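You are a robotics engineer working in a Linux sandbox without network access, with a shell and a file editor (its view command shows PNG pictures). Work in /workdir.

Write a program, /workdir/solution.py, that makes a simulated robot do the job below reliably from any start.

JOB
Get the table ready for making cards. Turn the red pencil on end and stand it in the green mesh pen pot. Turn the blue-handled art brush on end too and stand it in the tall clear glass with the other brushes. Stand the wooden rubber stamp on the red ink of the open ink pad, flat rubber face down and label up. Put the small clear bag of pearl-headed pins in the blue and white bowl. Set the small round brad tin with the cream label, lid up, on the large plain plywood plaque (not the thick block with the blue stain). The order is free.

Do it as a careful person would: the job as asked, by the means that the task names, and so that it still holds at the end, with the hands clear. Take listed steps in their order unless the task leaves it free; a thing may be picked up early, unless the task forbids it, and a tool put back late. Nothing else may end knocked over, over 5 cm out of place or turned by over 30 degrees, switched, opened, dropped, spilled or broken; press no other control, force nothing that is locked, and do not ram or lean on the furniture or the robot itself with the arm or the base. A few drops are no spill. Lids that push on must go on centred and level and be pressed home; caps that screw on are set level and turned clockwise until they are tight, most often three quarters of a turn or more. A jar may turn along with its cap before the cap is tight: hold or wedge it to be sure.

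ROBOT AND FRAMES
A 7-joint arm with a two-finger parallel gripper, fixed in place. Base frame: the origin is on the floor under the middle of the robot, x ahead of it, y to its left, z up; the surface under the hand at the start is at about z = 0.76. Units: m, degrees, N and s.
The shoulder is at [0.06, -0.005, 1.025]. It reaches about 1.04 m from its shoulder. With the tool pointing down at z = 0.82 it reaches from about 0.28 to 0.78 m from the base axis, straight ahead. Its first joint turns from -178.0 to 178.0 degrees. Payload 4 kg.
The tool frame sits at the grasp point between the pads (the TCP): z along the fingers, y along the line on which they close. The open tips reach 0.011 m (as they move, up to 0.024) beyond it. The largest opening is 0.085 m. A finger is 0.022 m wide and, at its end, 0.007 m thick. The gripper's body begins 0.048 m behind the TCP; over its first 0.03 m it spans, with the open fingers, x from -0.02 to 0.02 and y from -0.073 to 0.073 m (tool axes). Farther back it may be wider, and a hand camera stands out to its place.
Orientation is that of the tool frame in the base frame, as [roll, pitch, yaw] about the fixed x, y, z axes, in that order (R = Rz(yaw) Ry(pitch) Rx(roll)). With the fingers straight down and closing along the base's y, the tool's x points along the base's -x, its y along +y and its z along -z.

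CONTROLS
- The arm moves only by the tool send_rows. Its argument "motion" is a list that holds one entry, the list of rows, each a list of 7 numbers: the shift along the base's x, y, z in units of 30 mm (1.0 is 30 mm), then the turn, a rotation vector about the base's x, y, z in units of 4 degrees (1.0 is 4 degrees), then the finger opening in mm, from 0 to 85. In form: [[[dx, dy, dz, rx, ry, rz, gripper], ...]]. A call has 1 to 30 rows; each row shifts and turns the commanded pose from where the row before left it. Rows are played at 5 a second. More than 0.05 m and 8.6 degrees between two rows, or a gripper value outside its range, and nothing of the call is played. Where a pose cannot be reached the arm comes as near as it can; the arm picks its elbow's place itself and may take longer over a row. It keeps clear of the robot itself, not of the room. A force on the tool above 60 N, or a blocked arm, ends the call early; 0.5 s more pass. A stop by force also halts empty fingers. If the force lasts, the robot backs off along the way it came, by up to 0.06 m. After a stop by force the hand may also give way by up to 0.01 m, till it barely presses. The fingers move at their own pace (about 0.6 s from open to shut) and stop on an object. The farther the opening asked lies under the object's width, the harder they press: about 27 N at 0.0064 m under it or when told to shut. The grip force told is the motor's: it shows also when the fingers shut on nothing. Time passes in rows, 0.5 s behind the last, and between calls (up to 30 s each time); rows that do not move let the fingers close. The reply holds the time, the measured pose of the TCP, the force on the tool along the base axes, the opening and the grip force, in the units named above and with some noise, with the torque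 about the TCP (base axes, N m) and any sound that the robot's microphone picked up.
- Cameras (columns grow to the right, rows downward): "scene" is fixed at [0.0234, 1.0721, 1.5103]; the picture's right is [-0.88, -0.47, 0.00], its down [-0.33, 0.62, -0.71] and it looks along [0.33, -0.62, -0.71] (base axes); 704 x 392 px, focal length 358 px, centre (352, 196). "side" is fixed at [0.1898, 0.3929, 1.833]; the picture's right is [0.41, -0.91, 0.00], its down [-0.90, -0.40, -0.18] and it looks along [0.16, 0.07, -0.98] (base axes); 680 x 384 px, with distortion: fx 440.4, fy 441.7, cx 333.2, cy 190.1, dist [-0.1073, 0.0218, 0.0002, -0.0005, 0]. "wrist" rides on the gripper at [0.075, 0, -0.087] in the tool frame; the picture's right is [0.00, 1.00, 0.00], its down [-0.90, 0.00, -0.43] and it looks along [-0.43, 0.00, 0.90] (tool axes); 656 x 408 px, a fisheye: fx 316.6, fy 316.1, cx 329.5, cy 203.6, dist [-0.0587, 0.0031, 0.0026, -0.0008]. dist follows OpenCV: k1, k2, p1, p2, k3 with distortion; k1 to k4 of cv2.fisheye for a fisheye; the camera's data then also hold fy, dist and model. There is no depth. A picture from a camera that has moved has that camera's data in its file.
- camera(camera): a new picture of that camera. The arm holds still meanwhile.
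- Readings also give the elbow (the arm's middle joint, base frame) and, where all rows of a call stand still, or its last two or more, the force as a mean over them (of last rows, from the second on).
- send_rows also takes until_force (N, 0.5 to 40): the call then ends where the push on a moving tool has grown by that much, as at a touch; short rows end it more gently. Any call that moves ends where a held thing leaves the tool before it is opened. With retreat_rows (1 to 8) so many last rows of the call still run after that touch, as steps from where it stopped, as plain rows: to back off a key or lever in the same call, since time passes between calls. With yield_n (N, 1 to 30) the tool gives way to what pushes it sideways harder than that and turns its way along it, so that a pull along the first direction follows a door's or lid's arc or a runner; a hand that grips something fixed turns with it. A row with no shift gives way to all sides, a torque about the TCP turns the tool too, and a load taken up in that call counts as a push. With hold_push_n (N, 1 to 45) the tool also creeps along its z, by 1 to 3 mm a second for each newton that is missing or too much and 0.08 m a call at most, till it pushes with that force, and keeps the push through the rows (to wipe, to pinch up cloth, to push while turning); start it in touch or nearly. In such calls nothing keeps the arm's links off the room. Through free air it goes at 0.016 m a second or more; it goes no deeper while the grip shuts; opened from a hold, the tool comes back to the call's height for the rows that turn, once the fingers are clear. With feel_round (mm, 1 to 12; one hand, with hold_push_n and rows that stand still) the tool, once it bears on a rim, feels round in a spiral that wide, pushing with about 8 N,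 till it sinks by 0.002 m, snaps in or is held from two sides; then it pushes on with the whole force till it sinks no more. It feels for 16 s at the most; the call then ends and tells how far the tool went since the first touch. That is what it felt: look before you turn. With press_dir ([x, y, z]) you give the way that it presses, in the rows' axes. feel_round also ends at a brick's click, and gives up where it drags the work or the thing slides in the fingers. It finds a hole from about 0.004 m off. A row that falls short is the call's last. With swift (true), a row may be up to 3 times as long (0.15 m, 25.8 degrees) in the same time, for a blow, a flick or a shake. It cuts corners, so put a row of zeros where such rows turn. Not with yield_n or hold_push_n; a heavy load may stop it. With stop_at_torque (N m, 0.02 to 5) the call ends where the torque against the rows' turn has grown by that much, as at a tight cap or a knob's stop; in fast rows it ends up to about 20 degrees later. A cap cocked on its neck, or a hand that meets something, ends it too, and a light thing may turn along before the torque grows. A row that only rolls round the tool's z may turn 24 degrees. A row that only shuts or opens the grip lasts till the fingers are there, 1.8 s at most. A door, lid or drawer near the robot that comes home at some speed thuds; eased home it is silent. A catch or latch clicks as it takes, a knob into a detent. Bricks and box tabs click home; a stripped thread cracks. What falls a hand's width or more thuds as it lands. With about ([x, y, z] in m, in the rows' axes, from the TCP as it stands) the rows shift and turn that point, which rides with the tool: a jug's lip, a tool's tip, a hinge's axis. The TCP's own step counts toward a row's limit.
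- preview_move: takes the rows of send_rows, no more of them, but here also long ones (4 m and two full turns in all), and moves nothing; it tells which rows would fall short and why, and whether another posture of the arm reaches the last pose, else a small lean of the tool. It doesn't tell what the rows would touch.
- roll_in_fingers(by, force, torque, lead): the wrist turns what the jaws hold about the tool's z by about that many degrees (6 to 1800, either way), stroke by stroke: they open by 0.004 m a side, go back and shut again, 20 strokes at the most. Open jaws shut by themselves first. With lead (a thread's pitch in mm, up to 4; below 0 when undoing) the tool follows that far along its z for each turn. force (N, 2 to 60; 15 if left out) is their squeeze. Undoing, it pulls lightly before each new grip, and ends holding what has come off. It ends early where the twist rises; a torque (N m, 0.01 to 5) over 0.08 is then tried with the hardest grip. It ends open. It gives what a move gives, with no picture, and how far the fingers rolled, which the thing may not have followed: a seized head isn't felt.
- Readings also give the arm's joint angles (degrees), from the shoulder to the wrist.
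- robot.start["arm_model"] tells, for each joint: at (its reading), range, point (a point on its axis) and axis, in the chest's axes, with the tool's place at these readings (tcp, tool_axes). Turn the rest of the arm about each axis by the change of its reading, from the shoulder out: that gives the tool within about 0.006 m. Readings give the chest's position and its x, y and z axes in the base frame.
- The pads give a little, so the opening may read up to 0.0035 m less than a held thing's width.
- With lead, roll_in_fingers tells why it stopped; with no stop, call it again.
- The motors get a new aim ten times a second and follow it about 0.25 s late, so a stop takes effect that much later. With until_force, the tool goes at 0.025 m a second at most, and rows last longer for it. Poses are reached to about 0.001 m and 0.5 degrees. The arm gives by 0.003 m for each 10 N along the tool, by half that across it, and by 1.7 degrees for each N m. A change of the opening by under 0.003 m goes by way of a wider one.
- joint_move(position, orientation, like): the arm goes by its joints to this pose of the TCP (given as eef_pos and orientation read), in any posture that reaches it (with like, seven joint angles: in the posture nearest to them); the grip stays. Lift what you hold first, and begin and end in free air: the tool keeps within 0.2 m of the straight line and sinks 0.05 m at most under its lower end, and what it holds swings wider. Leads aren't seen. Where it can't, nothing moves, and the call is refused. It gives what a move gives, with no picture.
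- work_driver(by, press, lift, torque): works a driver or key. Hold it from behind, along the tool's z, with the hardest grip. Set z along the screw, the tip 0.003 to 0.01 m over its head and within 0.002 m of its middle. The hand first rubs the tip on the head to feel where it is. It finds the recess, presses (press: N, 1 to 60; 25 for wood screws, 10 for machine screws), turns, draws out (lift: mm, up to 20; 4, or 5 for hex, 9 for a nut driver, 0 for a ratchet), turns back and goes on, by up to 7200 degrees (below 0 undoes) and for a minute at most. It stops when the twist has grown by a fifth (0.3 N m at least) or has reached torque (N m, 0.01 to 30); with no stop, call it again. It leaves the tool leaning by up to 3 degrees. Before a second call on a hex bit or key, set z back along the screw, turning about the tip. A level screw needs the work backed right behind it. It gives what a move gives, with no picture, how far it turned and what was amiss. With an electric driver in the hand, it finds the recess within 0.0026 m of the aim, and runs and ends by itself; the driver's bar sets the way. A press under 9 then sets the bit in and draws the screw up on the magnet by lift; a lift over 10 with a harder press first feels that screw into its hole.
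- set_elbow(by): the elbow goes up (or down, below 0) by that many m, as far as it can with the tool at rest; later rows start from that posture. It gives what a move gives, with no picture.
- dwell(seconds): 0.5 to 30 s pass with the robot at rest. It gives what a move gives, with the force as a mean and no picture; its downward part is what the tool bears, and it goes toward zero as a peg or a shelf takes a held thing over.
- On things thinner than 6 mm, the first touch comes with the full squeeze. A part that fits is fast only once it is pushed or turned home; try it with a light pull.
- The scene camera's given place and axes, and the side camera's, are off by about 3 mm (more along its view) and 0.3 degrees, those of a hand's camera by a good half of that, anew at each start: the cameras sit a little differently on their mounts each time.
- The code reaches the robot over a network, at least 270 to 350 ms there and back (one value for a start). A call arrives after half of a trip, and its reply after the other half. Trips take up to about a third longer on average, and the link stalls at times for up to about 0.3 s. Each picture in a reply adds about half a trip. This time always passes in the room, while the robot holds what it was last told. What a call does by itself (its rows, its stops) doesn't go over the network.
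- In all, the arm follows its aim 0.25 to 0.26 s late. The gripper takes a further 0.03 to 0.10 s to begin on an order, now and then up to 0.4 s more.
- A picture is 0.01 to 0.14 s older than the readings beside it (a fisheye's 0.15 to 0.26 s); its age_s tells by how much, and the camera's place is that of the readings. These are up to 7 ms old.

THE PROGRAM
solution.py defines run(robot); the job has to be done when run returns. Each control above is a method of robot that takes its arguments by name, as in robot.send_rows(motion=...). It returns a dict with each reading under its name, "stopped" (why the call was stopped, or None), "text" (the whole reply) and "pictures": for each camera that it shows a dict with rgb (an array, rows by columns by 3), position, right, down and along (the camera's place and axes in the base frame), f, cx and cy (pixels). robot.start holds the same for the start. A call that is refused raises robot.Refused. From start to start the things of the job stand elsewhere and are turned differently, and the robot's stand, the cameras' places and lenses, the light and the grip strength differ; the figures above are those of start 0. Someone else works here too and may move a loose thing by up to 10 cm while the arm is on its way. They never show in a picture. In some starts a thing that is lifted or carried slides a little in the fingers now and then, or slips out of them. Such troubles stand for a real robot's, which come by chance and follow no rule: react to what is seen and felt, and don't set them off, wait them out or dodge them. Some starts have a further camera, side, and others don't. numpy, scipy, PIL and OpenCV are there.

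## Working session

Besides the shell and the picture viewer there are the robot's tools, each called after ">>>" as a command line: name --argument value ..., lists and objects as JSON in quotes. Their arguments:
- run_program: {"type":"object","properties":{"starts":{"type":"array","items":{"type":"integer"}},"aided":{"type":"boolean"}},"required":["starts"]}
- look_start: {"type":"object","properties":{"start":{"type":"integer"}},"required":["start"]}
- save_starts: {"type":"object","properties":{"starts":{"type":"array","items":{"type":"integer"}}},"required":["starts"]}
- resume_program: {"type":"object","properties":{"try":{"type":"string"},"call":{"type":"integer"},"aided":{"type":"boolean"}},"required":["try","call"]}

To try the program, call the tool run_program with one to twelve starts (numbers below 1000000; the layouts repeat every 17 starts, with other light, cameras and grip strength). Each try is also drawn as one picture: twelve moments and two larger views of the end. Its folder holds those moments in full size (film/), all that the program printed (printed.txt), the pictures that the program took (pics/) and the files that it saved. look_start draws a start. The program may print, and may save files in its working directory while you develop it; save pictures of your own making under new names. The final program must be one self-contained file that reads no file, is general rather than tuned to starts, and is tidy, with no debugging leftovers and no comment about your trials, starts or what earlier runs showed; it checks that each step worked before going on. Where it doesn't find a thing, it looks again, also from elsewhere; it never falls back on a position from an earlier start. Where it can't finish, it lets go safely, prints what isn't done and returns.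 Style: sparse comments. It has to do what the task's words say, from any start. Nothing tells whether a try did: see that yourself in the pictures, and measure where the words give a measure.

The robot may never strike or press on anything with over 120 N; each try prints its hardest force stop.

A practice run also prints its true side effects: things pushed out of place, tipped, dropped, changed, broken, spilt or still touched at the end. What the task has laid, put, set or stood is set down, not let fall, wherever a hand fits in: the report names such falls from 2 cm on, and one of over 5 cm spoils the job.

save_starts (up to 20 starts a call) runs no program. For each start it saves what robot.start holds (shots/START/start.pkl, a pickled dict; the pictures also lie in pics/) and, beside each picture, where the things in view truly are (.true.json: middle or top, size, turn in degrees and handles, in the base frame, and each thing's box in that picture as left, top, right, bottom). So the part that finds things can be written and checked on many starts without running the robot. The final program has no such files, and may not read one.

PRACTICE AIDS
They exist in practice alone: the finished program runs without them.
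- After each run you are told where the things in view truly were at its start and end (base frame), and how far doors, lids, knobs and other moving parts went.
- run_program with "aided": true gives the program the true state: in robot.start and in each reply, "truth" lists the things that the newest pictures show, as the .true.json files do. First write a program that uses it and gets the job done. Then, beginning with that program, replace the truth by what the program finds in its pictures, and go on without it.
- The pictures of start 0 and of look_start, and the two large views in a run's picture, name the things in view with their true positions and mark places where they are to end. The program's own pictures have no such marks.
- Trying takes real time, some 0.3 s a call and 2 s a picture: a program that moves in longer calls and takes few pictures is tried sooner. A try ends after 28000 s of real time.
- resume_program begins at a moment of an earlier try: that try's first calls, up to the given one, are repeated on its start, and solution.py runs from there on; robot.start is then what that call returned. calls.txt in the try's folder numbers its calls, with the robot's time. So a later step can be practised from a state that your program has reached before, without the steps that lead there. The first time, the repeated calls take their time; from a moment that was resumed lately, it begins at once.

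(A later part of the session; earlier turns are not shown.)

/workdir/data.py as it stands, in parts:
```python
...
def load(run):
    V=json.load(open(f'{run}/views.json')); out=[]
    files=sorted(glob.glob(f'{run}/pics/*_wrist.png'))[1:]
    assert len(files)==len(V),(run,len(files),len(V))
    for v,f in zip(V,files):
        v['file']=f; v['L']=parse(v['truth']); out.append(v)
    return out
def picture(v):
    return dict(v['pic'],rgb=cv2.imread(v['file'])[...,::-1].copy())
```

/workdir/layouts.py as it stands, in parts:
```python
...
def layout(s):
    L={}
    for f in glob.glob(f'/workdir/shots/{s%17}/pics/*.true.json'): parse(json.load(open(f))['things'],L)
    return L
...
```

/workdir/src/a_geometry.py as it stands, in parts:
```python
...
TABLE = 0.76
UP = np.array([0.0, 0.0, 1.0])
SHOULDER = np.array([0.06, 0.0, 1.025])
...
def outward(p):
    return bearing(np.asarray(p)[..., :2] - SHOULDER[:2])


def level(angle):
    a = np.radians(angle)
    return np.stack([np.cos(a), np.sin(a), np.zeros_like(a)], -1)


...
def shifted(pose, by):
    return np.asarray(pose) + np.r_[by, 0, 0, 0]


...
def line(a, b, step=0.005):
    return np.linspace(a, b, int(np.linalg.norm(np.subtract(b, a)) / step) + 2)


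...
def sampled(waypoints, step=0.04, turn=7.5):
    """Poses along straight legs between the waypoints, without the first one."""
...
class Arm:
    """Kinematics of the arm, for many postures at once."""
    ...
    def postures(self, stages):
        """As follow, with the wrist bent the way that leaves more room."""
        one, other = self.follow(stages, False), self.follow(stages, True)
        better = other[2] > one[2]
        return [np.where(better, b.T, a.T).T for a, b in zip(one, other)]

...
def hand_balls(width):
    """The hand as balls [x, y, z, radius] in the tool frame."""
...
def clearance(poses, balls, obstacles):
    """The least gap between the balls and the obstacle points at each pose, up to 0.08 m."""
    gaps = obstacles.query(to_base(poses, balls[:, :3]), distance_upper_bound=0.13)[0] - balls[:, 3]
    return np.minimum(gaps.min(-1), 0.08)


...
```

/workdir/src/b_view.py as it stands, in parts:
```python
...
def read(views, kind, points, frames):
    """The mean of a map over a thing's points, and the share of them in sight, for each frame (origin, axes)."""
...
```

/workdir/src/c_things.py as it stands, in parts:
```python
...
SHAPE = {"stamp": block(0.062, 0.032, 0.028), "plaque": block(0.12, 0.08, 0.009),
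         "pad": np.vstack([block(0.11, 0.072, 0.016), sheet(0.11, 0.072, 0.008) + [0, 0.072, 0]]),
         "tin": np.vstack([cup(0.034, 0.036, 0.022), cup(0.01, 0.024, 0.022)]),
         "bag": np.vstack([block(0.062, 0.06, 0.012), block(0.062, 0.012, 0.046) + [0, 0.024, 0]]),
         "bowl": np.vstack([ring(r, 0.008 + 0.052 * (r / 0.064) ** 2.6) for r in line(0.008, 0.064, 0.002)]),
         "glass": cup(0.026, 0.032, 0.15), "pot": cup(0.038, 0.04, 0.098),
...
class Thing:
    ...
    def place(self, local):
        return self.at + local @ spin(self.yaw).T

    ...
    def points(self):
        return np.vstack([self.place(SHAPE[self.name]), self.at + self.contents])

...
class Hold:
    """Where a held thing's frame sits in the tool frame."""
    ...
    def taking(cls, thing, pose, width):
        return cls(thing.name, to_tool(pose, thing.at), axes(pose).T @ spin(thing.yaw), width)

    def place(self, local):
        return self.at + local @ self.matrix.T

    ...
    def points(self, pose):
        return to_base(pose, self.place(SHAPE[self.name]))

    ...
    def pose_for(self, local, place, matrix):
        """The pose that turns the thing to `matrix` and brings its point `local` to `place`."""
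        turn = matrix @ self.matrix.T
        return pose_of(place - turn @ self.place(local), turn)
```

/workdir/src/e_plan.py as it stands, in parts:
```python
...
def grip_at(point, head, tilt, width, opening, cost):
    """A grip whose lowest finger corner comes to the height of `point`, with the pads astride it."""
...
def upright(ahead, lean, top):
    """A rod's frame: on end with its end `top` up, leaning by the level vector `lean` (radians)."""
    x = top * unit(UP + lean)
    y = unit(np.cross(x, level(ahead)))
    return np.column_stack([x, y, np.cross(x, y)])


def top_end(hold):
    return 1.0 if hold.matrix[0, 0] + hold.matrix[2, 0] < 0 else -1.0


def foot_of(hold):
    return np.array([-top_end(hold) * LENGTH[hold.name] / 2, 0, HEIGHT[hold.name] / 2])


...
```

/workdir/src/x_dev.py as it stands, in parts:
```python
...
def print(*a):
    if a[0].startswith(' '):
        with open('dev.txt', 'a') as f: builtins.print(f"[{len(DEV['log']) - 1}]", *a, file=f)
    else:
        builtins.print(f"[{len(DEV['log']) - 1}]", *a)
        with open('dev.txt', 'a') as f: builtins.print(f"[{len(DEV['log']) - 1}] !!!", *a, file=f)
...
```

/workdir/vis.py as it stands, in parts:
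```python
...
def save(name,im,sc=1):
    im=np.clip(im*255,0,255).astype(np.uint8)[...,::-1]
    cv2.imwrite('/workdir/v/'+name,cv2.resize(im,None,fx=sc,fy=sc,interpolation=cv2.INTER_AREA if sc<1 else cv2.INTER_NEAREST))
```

```bash
cd /workdir && export OMP_NUM_THREADS=1 OPENBLAS_NUM_THREADS=1 && cat > t19.py <<'E'
import sys
src=''.join(open('src/'+f).read() for f in ['a_geometry.py','b_view.py','c_things.py','c_eyes.py','d_pilot.py','e_plan.py'])
exec(src)
np.set_printoptions(suppress=True,precision=3,linewidth=220)
C=np.vstack([line(a,b) for a,b in (([.009,.002,.014],[.031,.01,.238]),([.006,.008,.014],[.021,.025,.238]),([-.012,-.007,.014],[-.015,.037,.234]))])
g=Thing('glass',np.array([.6,0,TABLE]),contents=C); own=cKDTree(g.at+C); wall=cKDTree(g.place(SHAPE['glass']))
b=Thing('brush',np.array([.4,0,TABLE]))
for tilt in (49,55,59):
  gr=grip_at(b.place(np.array([.064,0,.001])),180,tilt,.008,.03,0); hold=Hold.taking(b,gr.poses[-1],.008); top,foot=top_end(hold),foot_of(hold)
  print('tilt',tilt,'body bearing',np.arange(0,360,20))
  for sb in (190,210,230,250,270,290,310):
    side=level(sb); row=[]
    for body in range(0,360,20):
        ahead=body+180
        mouth=hold.pose_for(foot,g.at+.010*side+.17*UP,upright(ahead,0*side,top)); down=hold.pose_for(foot,g.at+.010*side+.013*UP,upright(ahead,.08*side,top))
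        P=sampled([mouth,shifted(mouth,-.05*UP),down],.01)
        row.append(clearance(P,hand_balls(.02),own).min())
    print(sb,(1000*np.array(row)).round().astype(int),'rod',round(1000*min(own.query(hold.points(p))[0].min() for p in P)),'wall',round(1000*clearance(P,hand_balls(.02),wall).min()))
E
python3 t19.py
```

```text
tilt 49 body bearing [  0  20  40  60  80 100 120 140 160 180 200 220 240 260 280 300 320 340]
190 [-4 -3 -6 -4 -5 -6 -6  2 13 17 21 25 30 32 27 19  1 -3] rod 1 wall 27
210 [-6 -3 -5 -6 -7 -5 -5  2 16 23 26 30 35 36 33 24  9 -4] rod 3 wall 26
230 [-2 -2 -5 -1 -6 -3 -1 -1 15 26 30 34 38 36 32 27 15 -1] rod 6 wall 26
250 [-6 -7 -4 -5 -7 -6  1 -2 13 27 34 37 39 34 31 27 18  4] rod 9 wall 26
270 [-6 -5 -2 -3 -3 -6 -3 -5  8 24 34 38 37 32 28 25 18  8] rod 12 wall 26
290 [-3 -5 -5 -4 -4 -5 -5  4  3 19 26 31 33 28 24 20 15  7] rod 13 wall 26
310 [-4 -6 -5 -5 -7 -6 -6 -2 -6 11 18 23 27 24 19 15 12  5] rod 10 wall 26
tilt 55 body bearing [  0  20  40  60  80 100 120 140 160 180 200 220 240 260 280 300 320 340]
190 [-5 -5 -5 -3 -3 -4 -6  1 12 17 21 25 30 32 27 17  1 -3] rod 1 wall 29
210 [-5 -1 -5 -5 -4 -5 -4  1 15 23 26 30 35 36 32 23  8 -5] rod 3 wall 28
230 [ 0 -4 -2 -2 -2 -2  1  1 14 26 31 34 38 36 33 26 13 -2] rod 6 wall 27
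250 [-6 -5 -3 -5 -5 -5  4 -4 12 27 34 37 39 34 31 26 17  3] rod 9 wall 28
270 [-5 -4  1 -3 -3 -5 -3 -1  9 23 34 38 37 32 28 25 17  7] rod 12 wall 28
290 [-4 -5 -4 -5 -5 -6 -5  4  2 18 26 31 33 29 24 20 15  7] rod 13 wall 28
310 [-3 -5 -5 -5 -2 -5 -5 -5 -3 11 18 23 27 24 19 15 11  4] rod 10 wall 27
tilt 59 body bearing [  0  20  40  60  80 100 120 140 160 180 200 220 240 260 280 300 320 340]
190 [ 0 -6 -4 -5 -3 -4 -4  0 11 17 21 25 30 32 27 16  3  0] rod 1 wall 30
210 [-5  1 -6 -5 -4 -5 -4  1 14 23 26 30 35 36 32 22  7 -7] rod 3 wall 29
230 [-1 -1 -3  2 -3 -1  3  1 13 26 31 34 39 36 33 25 13  1] rod 6 wall 29
250 [-6 -4  0 -5 -4 -5  5 -3 12 25 34 37 39 34 31 26 16  2] rod 9 wall 29
270 [-5 -3  0  0 -2 -5  0  2  9 22 34 38 37 32 28 24 17  5] rod 12 wall 29
290 [-4 -4 -4 -6 -5 -5 -6  3  3 18 26 31 33 28 24 20 15  6] rod 13 wall 29
310 [-5 -7 -5 -5 -1 -6 -6 -6  1 12 18 23 27 24 19 15 11  4] rod 10 wall 29
```

```bash
cd /workdir && export OMP_NUM_THREADS=1 OPENBLAS_NUM_THREADS=1 && cat > t19.py <<'E'
import sys
src=''.join(open('src/'+f).read() for f in ['a_geometry.py','b_view.py','c_things.py','c_eyes.py','d_pilot.py','e_plan.py'])
exec(src)
np.set_printoptions(suppress=True,precision=3,linewidth=220)
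C=np.vstack([line(a,b) for a,b in (([.009,.002,.014],[.031,.01,.238]),([.006,.008,.014],[.021,.025,.238]),([-.012,-.007,.014],[-.015,.037,.234]))])
g=Thing('glass',np.array([.6,0,TABLE]),contents=C); own=cKDTree(g.at+C); wall=cKDTree(g.place(SHAPE['glass']))
b=Thing('brush',np.array([.4,0,TABLE]))
print('body bearing',np.arange(0,360,20))
for st in (.064,.074,.08,.088,.094):
 for tilt in (52,58):
  gr=grip_at(b.place(np.array([st,0,.001])),180,tilt,.008,.03,0); hold=Hold.taking(b,gr.poses[-1],.008); top,foot=top_end(hold),foot_of(hold)
  for sb,off,lean in ((260,.01,.08),(260,.004,.13)):
    side=level(sb); row=[]
    for body in range(0,360,20):
        ahead=body+180
        mouth=hold.pose_for(foot,g.at+.010*side+.17*UP,upright(ahead,0*side,top)); down=hold.pose_for(foot,g.at+off*side+.013*UP,upright(ahead,lean*side,top))
        P=sampled([mouth,shifted(mouth,-.05*UP),down],.01)
        row.append(clearance(P,hand_balls(.018),own).min())
    print(st,tilt,off,(1000*np.array(row)).round().astype(int),'rod',round(1000*min(own.query(hold.points(p))[0].min() for p in P)),'wall',round(1000*clearance(P,hand_balls(.02),wall).min()))
E
python3 t19.py; cat > t20.py <<'E'
from vis import *
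V=load('runs/012_start204'); ims=[]
for i in (51,54,55):
    ims.append(picture(V[i])['rgb'][:,230:430]/255.)
V=load('runs/012_start219')
for i in (46,47):
    ims.append(picture(V[i])['rgb'][:,230:430]/255.)
save('a.png',np.hstack(ims),1.6)
E
python3 t20.py
```

```text
body bearing [  0  20  40  60  80 100 120 140 160 180 200 220 240 260 280 300 320 340]
0.064 52 0.01 [-5 -4 -2 -6 -6 -5  2 -6 10 26 36 38 38 34 30 26 19  6] rod 11 wall 27
0.064 52 0.004 [-5 -2  0 -3 -5 -4  4 -1 15 30 39 41 39 35 31 29 21 10] rod 11 wall 26
0.064 58 0.01 [-4 -5  1 -4 -2 -3  2 -2 11 25 35 39 38 34 30 26 18  5] rod 11 wall 29
0.064 58 0.004 [-3 -3  1  0  1  0  6  3 17 29 39 41 39 35 31 28 21  9] rod 11 wall 28
0.074 52 0.01 [-3 -3  0 -4 -5 -3  4  0 15 29 38 41 40 35 32 28 21  8] rod 11 wall 37
0.074 52 0.004 [ 0  0 -1 -2  0 -1 10  4 20 33 41 44 41 37 33 31 24 13] rod 11 wall 36
0.074 58 0.01 [-4 -1  4 -1  0  1  7  6 16 27 38 41 40 35 32 28 20  7] rod 11 wall 38
0.074 58 0.004 [ 0  3  4  3  3  2  9 10 20 32 41 44 41 37 33 31 24 12] rod 11 wall 38
0.08 52 0.01 [-2 -2  2 -2 -2 -3  8  4 17 30 40 43 41 36 33 30 22 10] rod 11 wall 43
0.08 52 0.004 [ 1  2  3  2  1  3 10  9 21 35 42 46 43 38 35 32 26 15] rod 11 wall 42
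0.08 58 0.01 [-2  1  5  0  0  2  8  8 17 30 40 43 41 36 33 29 21 10] rod 11 wall 44
0.08 58 0.004 [ 2  5  6  5  5  3 11 13 22 35 42 46 43 38 35 32 25 15] rod 11 wall 43
0.088 52 0.01 [ 0  1  5  0 -1  2 11  9 20 33 41 45 42 38 34 31 24 13] rod 11 wall 50
0.088 52 0.004 [ 5  6  6  5  4  6 13 14 24 38 43 47 44 40 37 34 28 19] rod 11 wall 49
0.088 58 0.01 [ 2  3  9  5  4  6 12 14 21 33 41 45 42 38 34 31 23 14] rod 11 wall 52
0.088 58 0.004 [ 7  8 11 10  9  8 15 19 26 39 43 47 45 40 37 34 28 19] rod 11 wall 51
0.094 52 0.01 [ 3  2  7  3  3  7 14 14 23 35 42 46 43 39 35 33 25 16] rod 11 wall 56
0.094 52 0.004 [ 8  7  9  8  7  9 17 18 28 40 44 48 46 42 38 35 30 21] rod 11 wall 55
0.094 58 0.01 [ 6  6 11  8  7  9 15 19 24 36 42 46 43 39 35 32 25 16] rod 11 wall 58
0.094 58 0.004 [11 11 13 13 11 12 19 23 30 40 44 48 46 42 38 35 30 21] rod 11 wall 57
```

View /workdir/v/a.png

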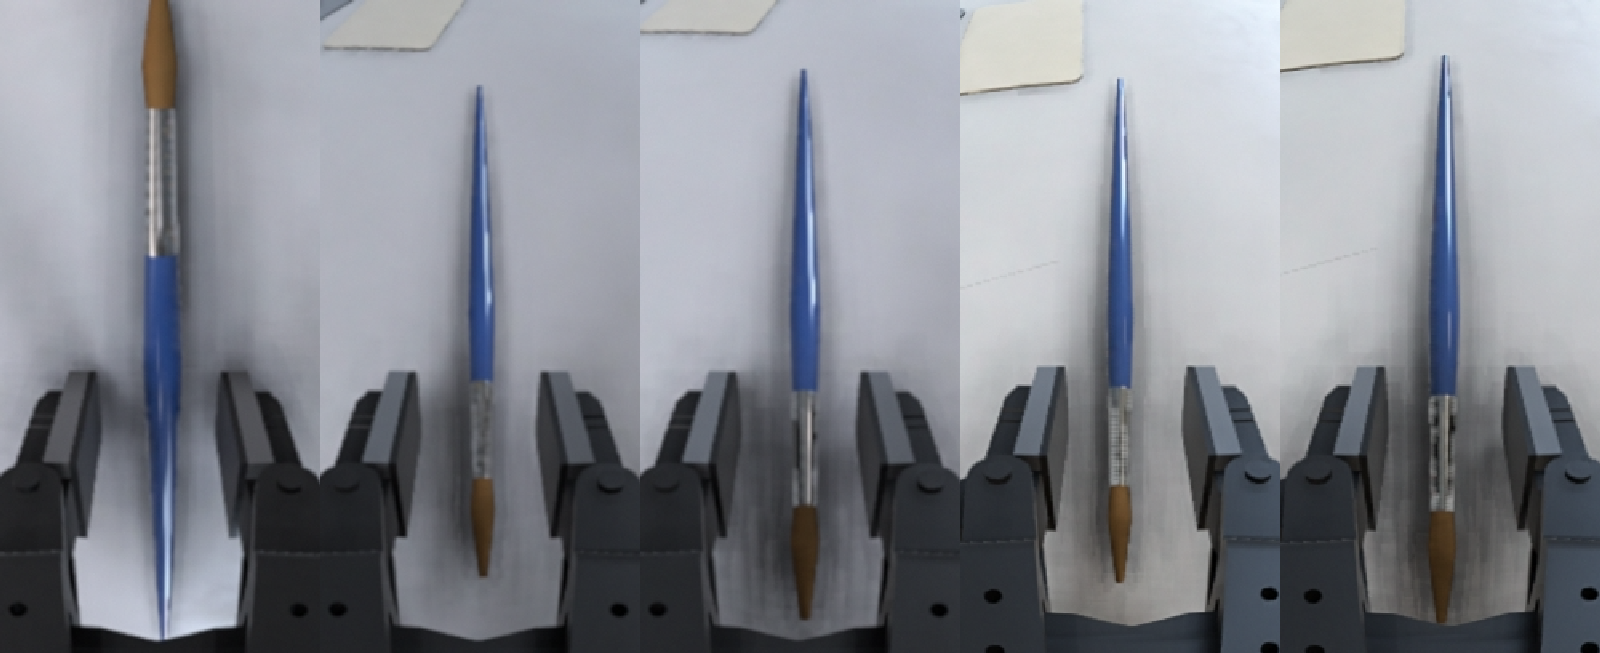

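```bash
cd /workdir && export OMP_NUM_THREADS=1 OPENBLAS_NUM_THREADS=1 && cat > t21.py <<'E'
import sys,pickle
from layouts import layout
src=''.join(open('src/'+f).read() for f in ['a_geometry.py','b_view.py','c_things.py','c_eyes.py','d_pilot.py','e_plan.py'])
exec(src)
np.set_printoptions(suppress=True,precision=3,linewidth=250)
C=np.vstack([line(a,b) for a,b in (([.009,.002,.014],[.031,.01,.238]),([.006,.008,.014],[.021,.025,.238]),([-.012,-.007,.014],[-.015,.037,.234]))])
b=Thing('brush',np.array([.4,0,TABLE]))
turns=np.arange(-150,151,15)
print('turn      ',' '.join(f'{t:4d}' for t in turns))
for k in range(17):
  L=layout(k); arm=Arm(pickle.load(open(f'shots/{k}/start.pkl','rb')))
  g=Thing('glass',np.array([*L['glass'][:2],TABLE]),L['glass'][2]); own=cKDTree(g.place(C))
  gr=grip_at(b.place(np.array([.07,0,.001])),180,55,.008,.03,0); hold=Hold.taking(b,gr.poses[-1],.008); top,foot=top_end(hold),foot_of(hold)
  side=level(g.yaw+260); A=[];close=[]
  for t in turns:
    ahead=outward(g.at)+t
    mouth=hold.pose_for(foot,g.at+.010*side+.17*UP,upright(ahead,0*side,top)); down=hold.pose_for(foot,g.at+.008*side+.013*UP,upright(ahead,.1*side,top))
    A.append([mouth,shifted(mouth,-.05*UP),down]); close.append(clearance(sampled(A[-1],.01),hand_balls(.018),own).min())
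  _,_,room=arm.postures(np.swapaxes(A,0,1))
  print(f'{k:2d} r={np.linalg.norm(g.at[:2]-SHOULDER[:2]):.2f} ',' '.join(f'{1000*c:4.0f}' if r>3 else '   .' for c,r in zip(close,room)),'| unreach max',round(1000*max(close)))
E
python3 t21.py
```

```text
turn       -150 -135 -120 -105  -90  -75  -60  -45  -30  -15    0   15   30   45   60   75   90  105  120  135  150
 0 r=0.61     .    .    .    .    .   11    2   -6   -5   -1    1   -4   -3   -1   -0    8    .    .    .    .    . | unreach max 40
 1 r=0.49     .    .    .   42   38   35   32   30   27   21    .    2   -6   -5   -2    0   -5   -3    .    .    . | unreach max 42
 2 r=0.49     .    .    .   -1   -2   -3    9    1   11   22    .   39   41   42   39   36   33   30    .    .    . | unreach max 42
 3 r=0.75     .    .    .    .    .    .    .    7    2    9   21   31   38   41    .    .    .    .    .    .    . | unreach max 43
 4 r=0.47     .    .    .   25   35   40   41   41   38   35    .   30   26   20   11    2   -6   -6    .    .    . | unreach max 41
 5 r=0.57     .    .    .    .   34   32   30   25   18    9    0   -4   -5    2    1   -2   -6    .    .    .    . | unreach max 42
 6 r=0.61     .    .    .    .    .   32   30   25   18   -2    1   -4   -5    2    1   -2    .    .    .    .    . | unreach max 42
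 7 r=0.67     .    .    .    .    .   31   38   41   43   39   36   33   31   28   22   14    .    .    .    .    . | unreach max 43
 8 r=0.57     .    .    .    .    0   -4   -5    2    1   -2   -6   -3    3    5    4   17   26    .    .    .    . | unreach max 42
 9 r=0.70     .    .    .    .    .    .   34   31   29   24   17    7   -1   -2   -5    .    .    .    .    .    . | unreach max 42
10 r=0.65     .    .    .    .    .   36   33   31   28   23   16    6   -3    0   -6   -0    .    .    .    .    . | unreach max 42
11 r=0.57     .    .    .    .    0   -2    1   -6   -6    6    3    6   19   29   37   40   42    .    .    .    . | unreach max 42
12 r=0.63     .    .    .    .    .   30   25   19    9    1   -5   -5    1    2   -3   -5    .    .    .    .    . | unreach max 42
13 r=0.42     .    .   -4   -1    0    8    2   14   24   17   40   41   42   38   35   32   30   26    .    .    . | unreach max 42
14 r=0.53     .    .    .    .    1   -1   -1   -6   -5    6    .    5   18   28   37   40   42    .    .    .    . | unreach max 42
15 r=0.65     .    .    .    .    .   -0   -6   -0   -4    1   -4   -5    7    2    8   20    .    .    .    .    . | unreach max 43
16 r=0.52     .    .    .    .   24   17    7   -2   -1   -4    .   -2    0   -6   -5    6    3    .    .    .    . | unreach max 37
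```

```bash
cd /workdir && export OMP_NUM_THREADS=1 OPENBLAS_NUM_THREADS=1 && sed -e 's/A.append(\[mouth,shifted(mouth,-.05\*UP),down\])/m0=hold.pose_for(foot,g.at+.010*side+.17*UP,upright(outward(g.at)+np.clip(t,-45,45),0*side,top)); mid=shifted(mouth,-.09*UP); mid[3]=m0[3]+wrap(mid[3]-m0[3]); down[3]=m0[3]+wrap(down[3]-m0[3]); A.append([m0,(m0+mid)\/2,mid,down])/' t21.py > t22.py && python3 t22.py
```

```text
turn       -150 -135 -120 -105  -90  -75  -60  -45  -30  -15    0   15   30   45   60   75   90  105  120  135  150
 0 r=0.61     .    .    .    .   18   10    2   -6   -5   -1    1   -4   -4   -1   -0    8    2    .    .    .    . | unreach max 37
 1 r=0.49     .    .   40   38   34   31   29   27   23   18    .    2   -6   -5   -2    0   -5   -3   -2    .    . | unreach max 40
 2 r=0.49     .    .   -6   -1   -2   -3    9    1   11   22    .   36   39   38   35   32   29   27   24    .    . | unreach max 39
 3 r=0.75     .    .    .    .    .    .   -5    7    2    9   21   30   36   39    .    .    .    .    .    .    . | unreach max 39
 4 r=0.47     .    2   14   24   33   37   40   37   34   31    .   27   23   17   10    1   -6   -6   -1    1    . | unreach max 40
 5 r=0.57     .    .    .   33   30   28   26   22   17    8   -1   -4   -5    2    1   -2   -6   -3    .    .    . | unreach max 40
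 6 r=0.61     .    .    .    .   31   28   26   22   17    8   -0   -4   -5    2    1   -2   -5    .    .    .    . | unreach max 40
 7 r=0.67     .    .    .    .    .   31   36   39   38   35   32   29   27   24   19   13    .    .    .    .    . | unreach max 39
 8 r=0.57     .    .    .    8   -1   -4   -5    2    1   -2   -6   -3    3    5    4   16   26    .    .    .    . | unreach max 40
 9 r=0.70     .    .    .    .    .    .   30   28   26   21   15    6   -2   -2   -5    1    .    .    .    .    . | unreach max 39
10 r=0.65     .    .    .    .    .   33   30   27   25   20   14    5   -3   -1   -6   -0   -3    .    .    .    . | unreach max 39
11 r=0.57     .    .    .   -5    0   -2    1   -6   -6    6    3    6   19   28   35   39   39   36    .    .    . | unreach max 39
12 r=0.63     .    .    .    .   28   26   22   17    9    0   -5   -5    1    2   -3   -5   -2    .    .    .    . | unreach max 40
13 r=0.42     1   -4   -4   -1    0    8    2   14   24   32   37   40   37   34   31   28   27   23   18   10    1 | unreach max 40
14 r=0.53     .    .    .   -5    1   -1   -1   -6   -5    6    .    5   18   27   35   38   39   36    .    .    . | unreach max 39
15 r=0.65     .    .    .    .    .   -1   -6   -0   -4    0   -4   -5    7    2    8   20    .    .    .    .    . | unreach max 39
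16 r=0.52     .    .    .   26   21   15    6   -2   -1   -5    .   -2    0   -6   -5    6    3    6   18    .    . | unreach max 35
```

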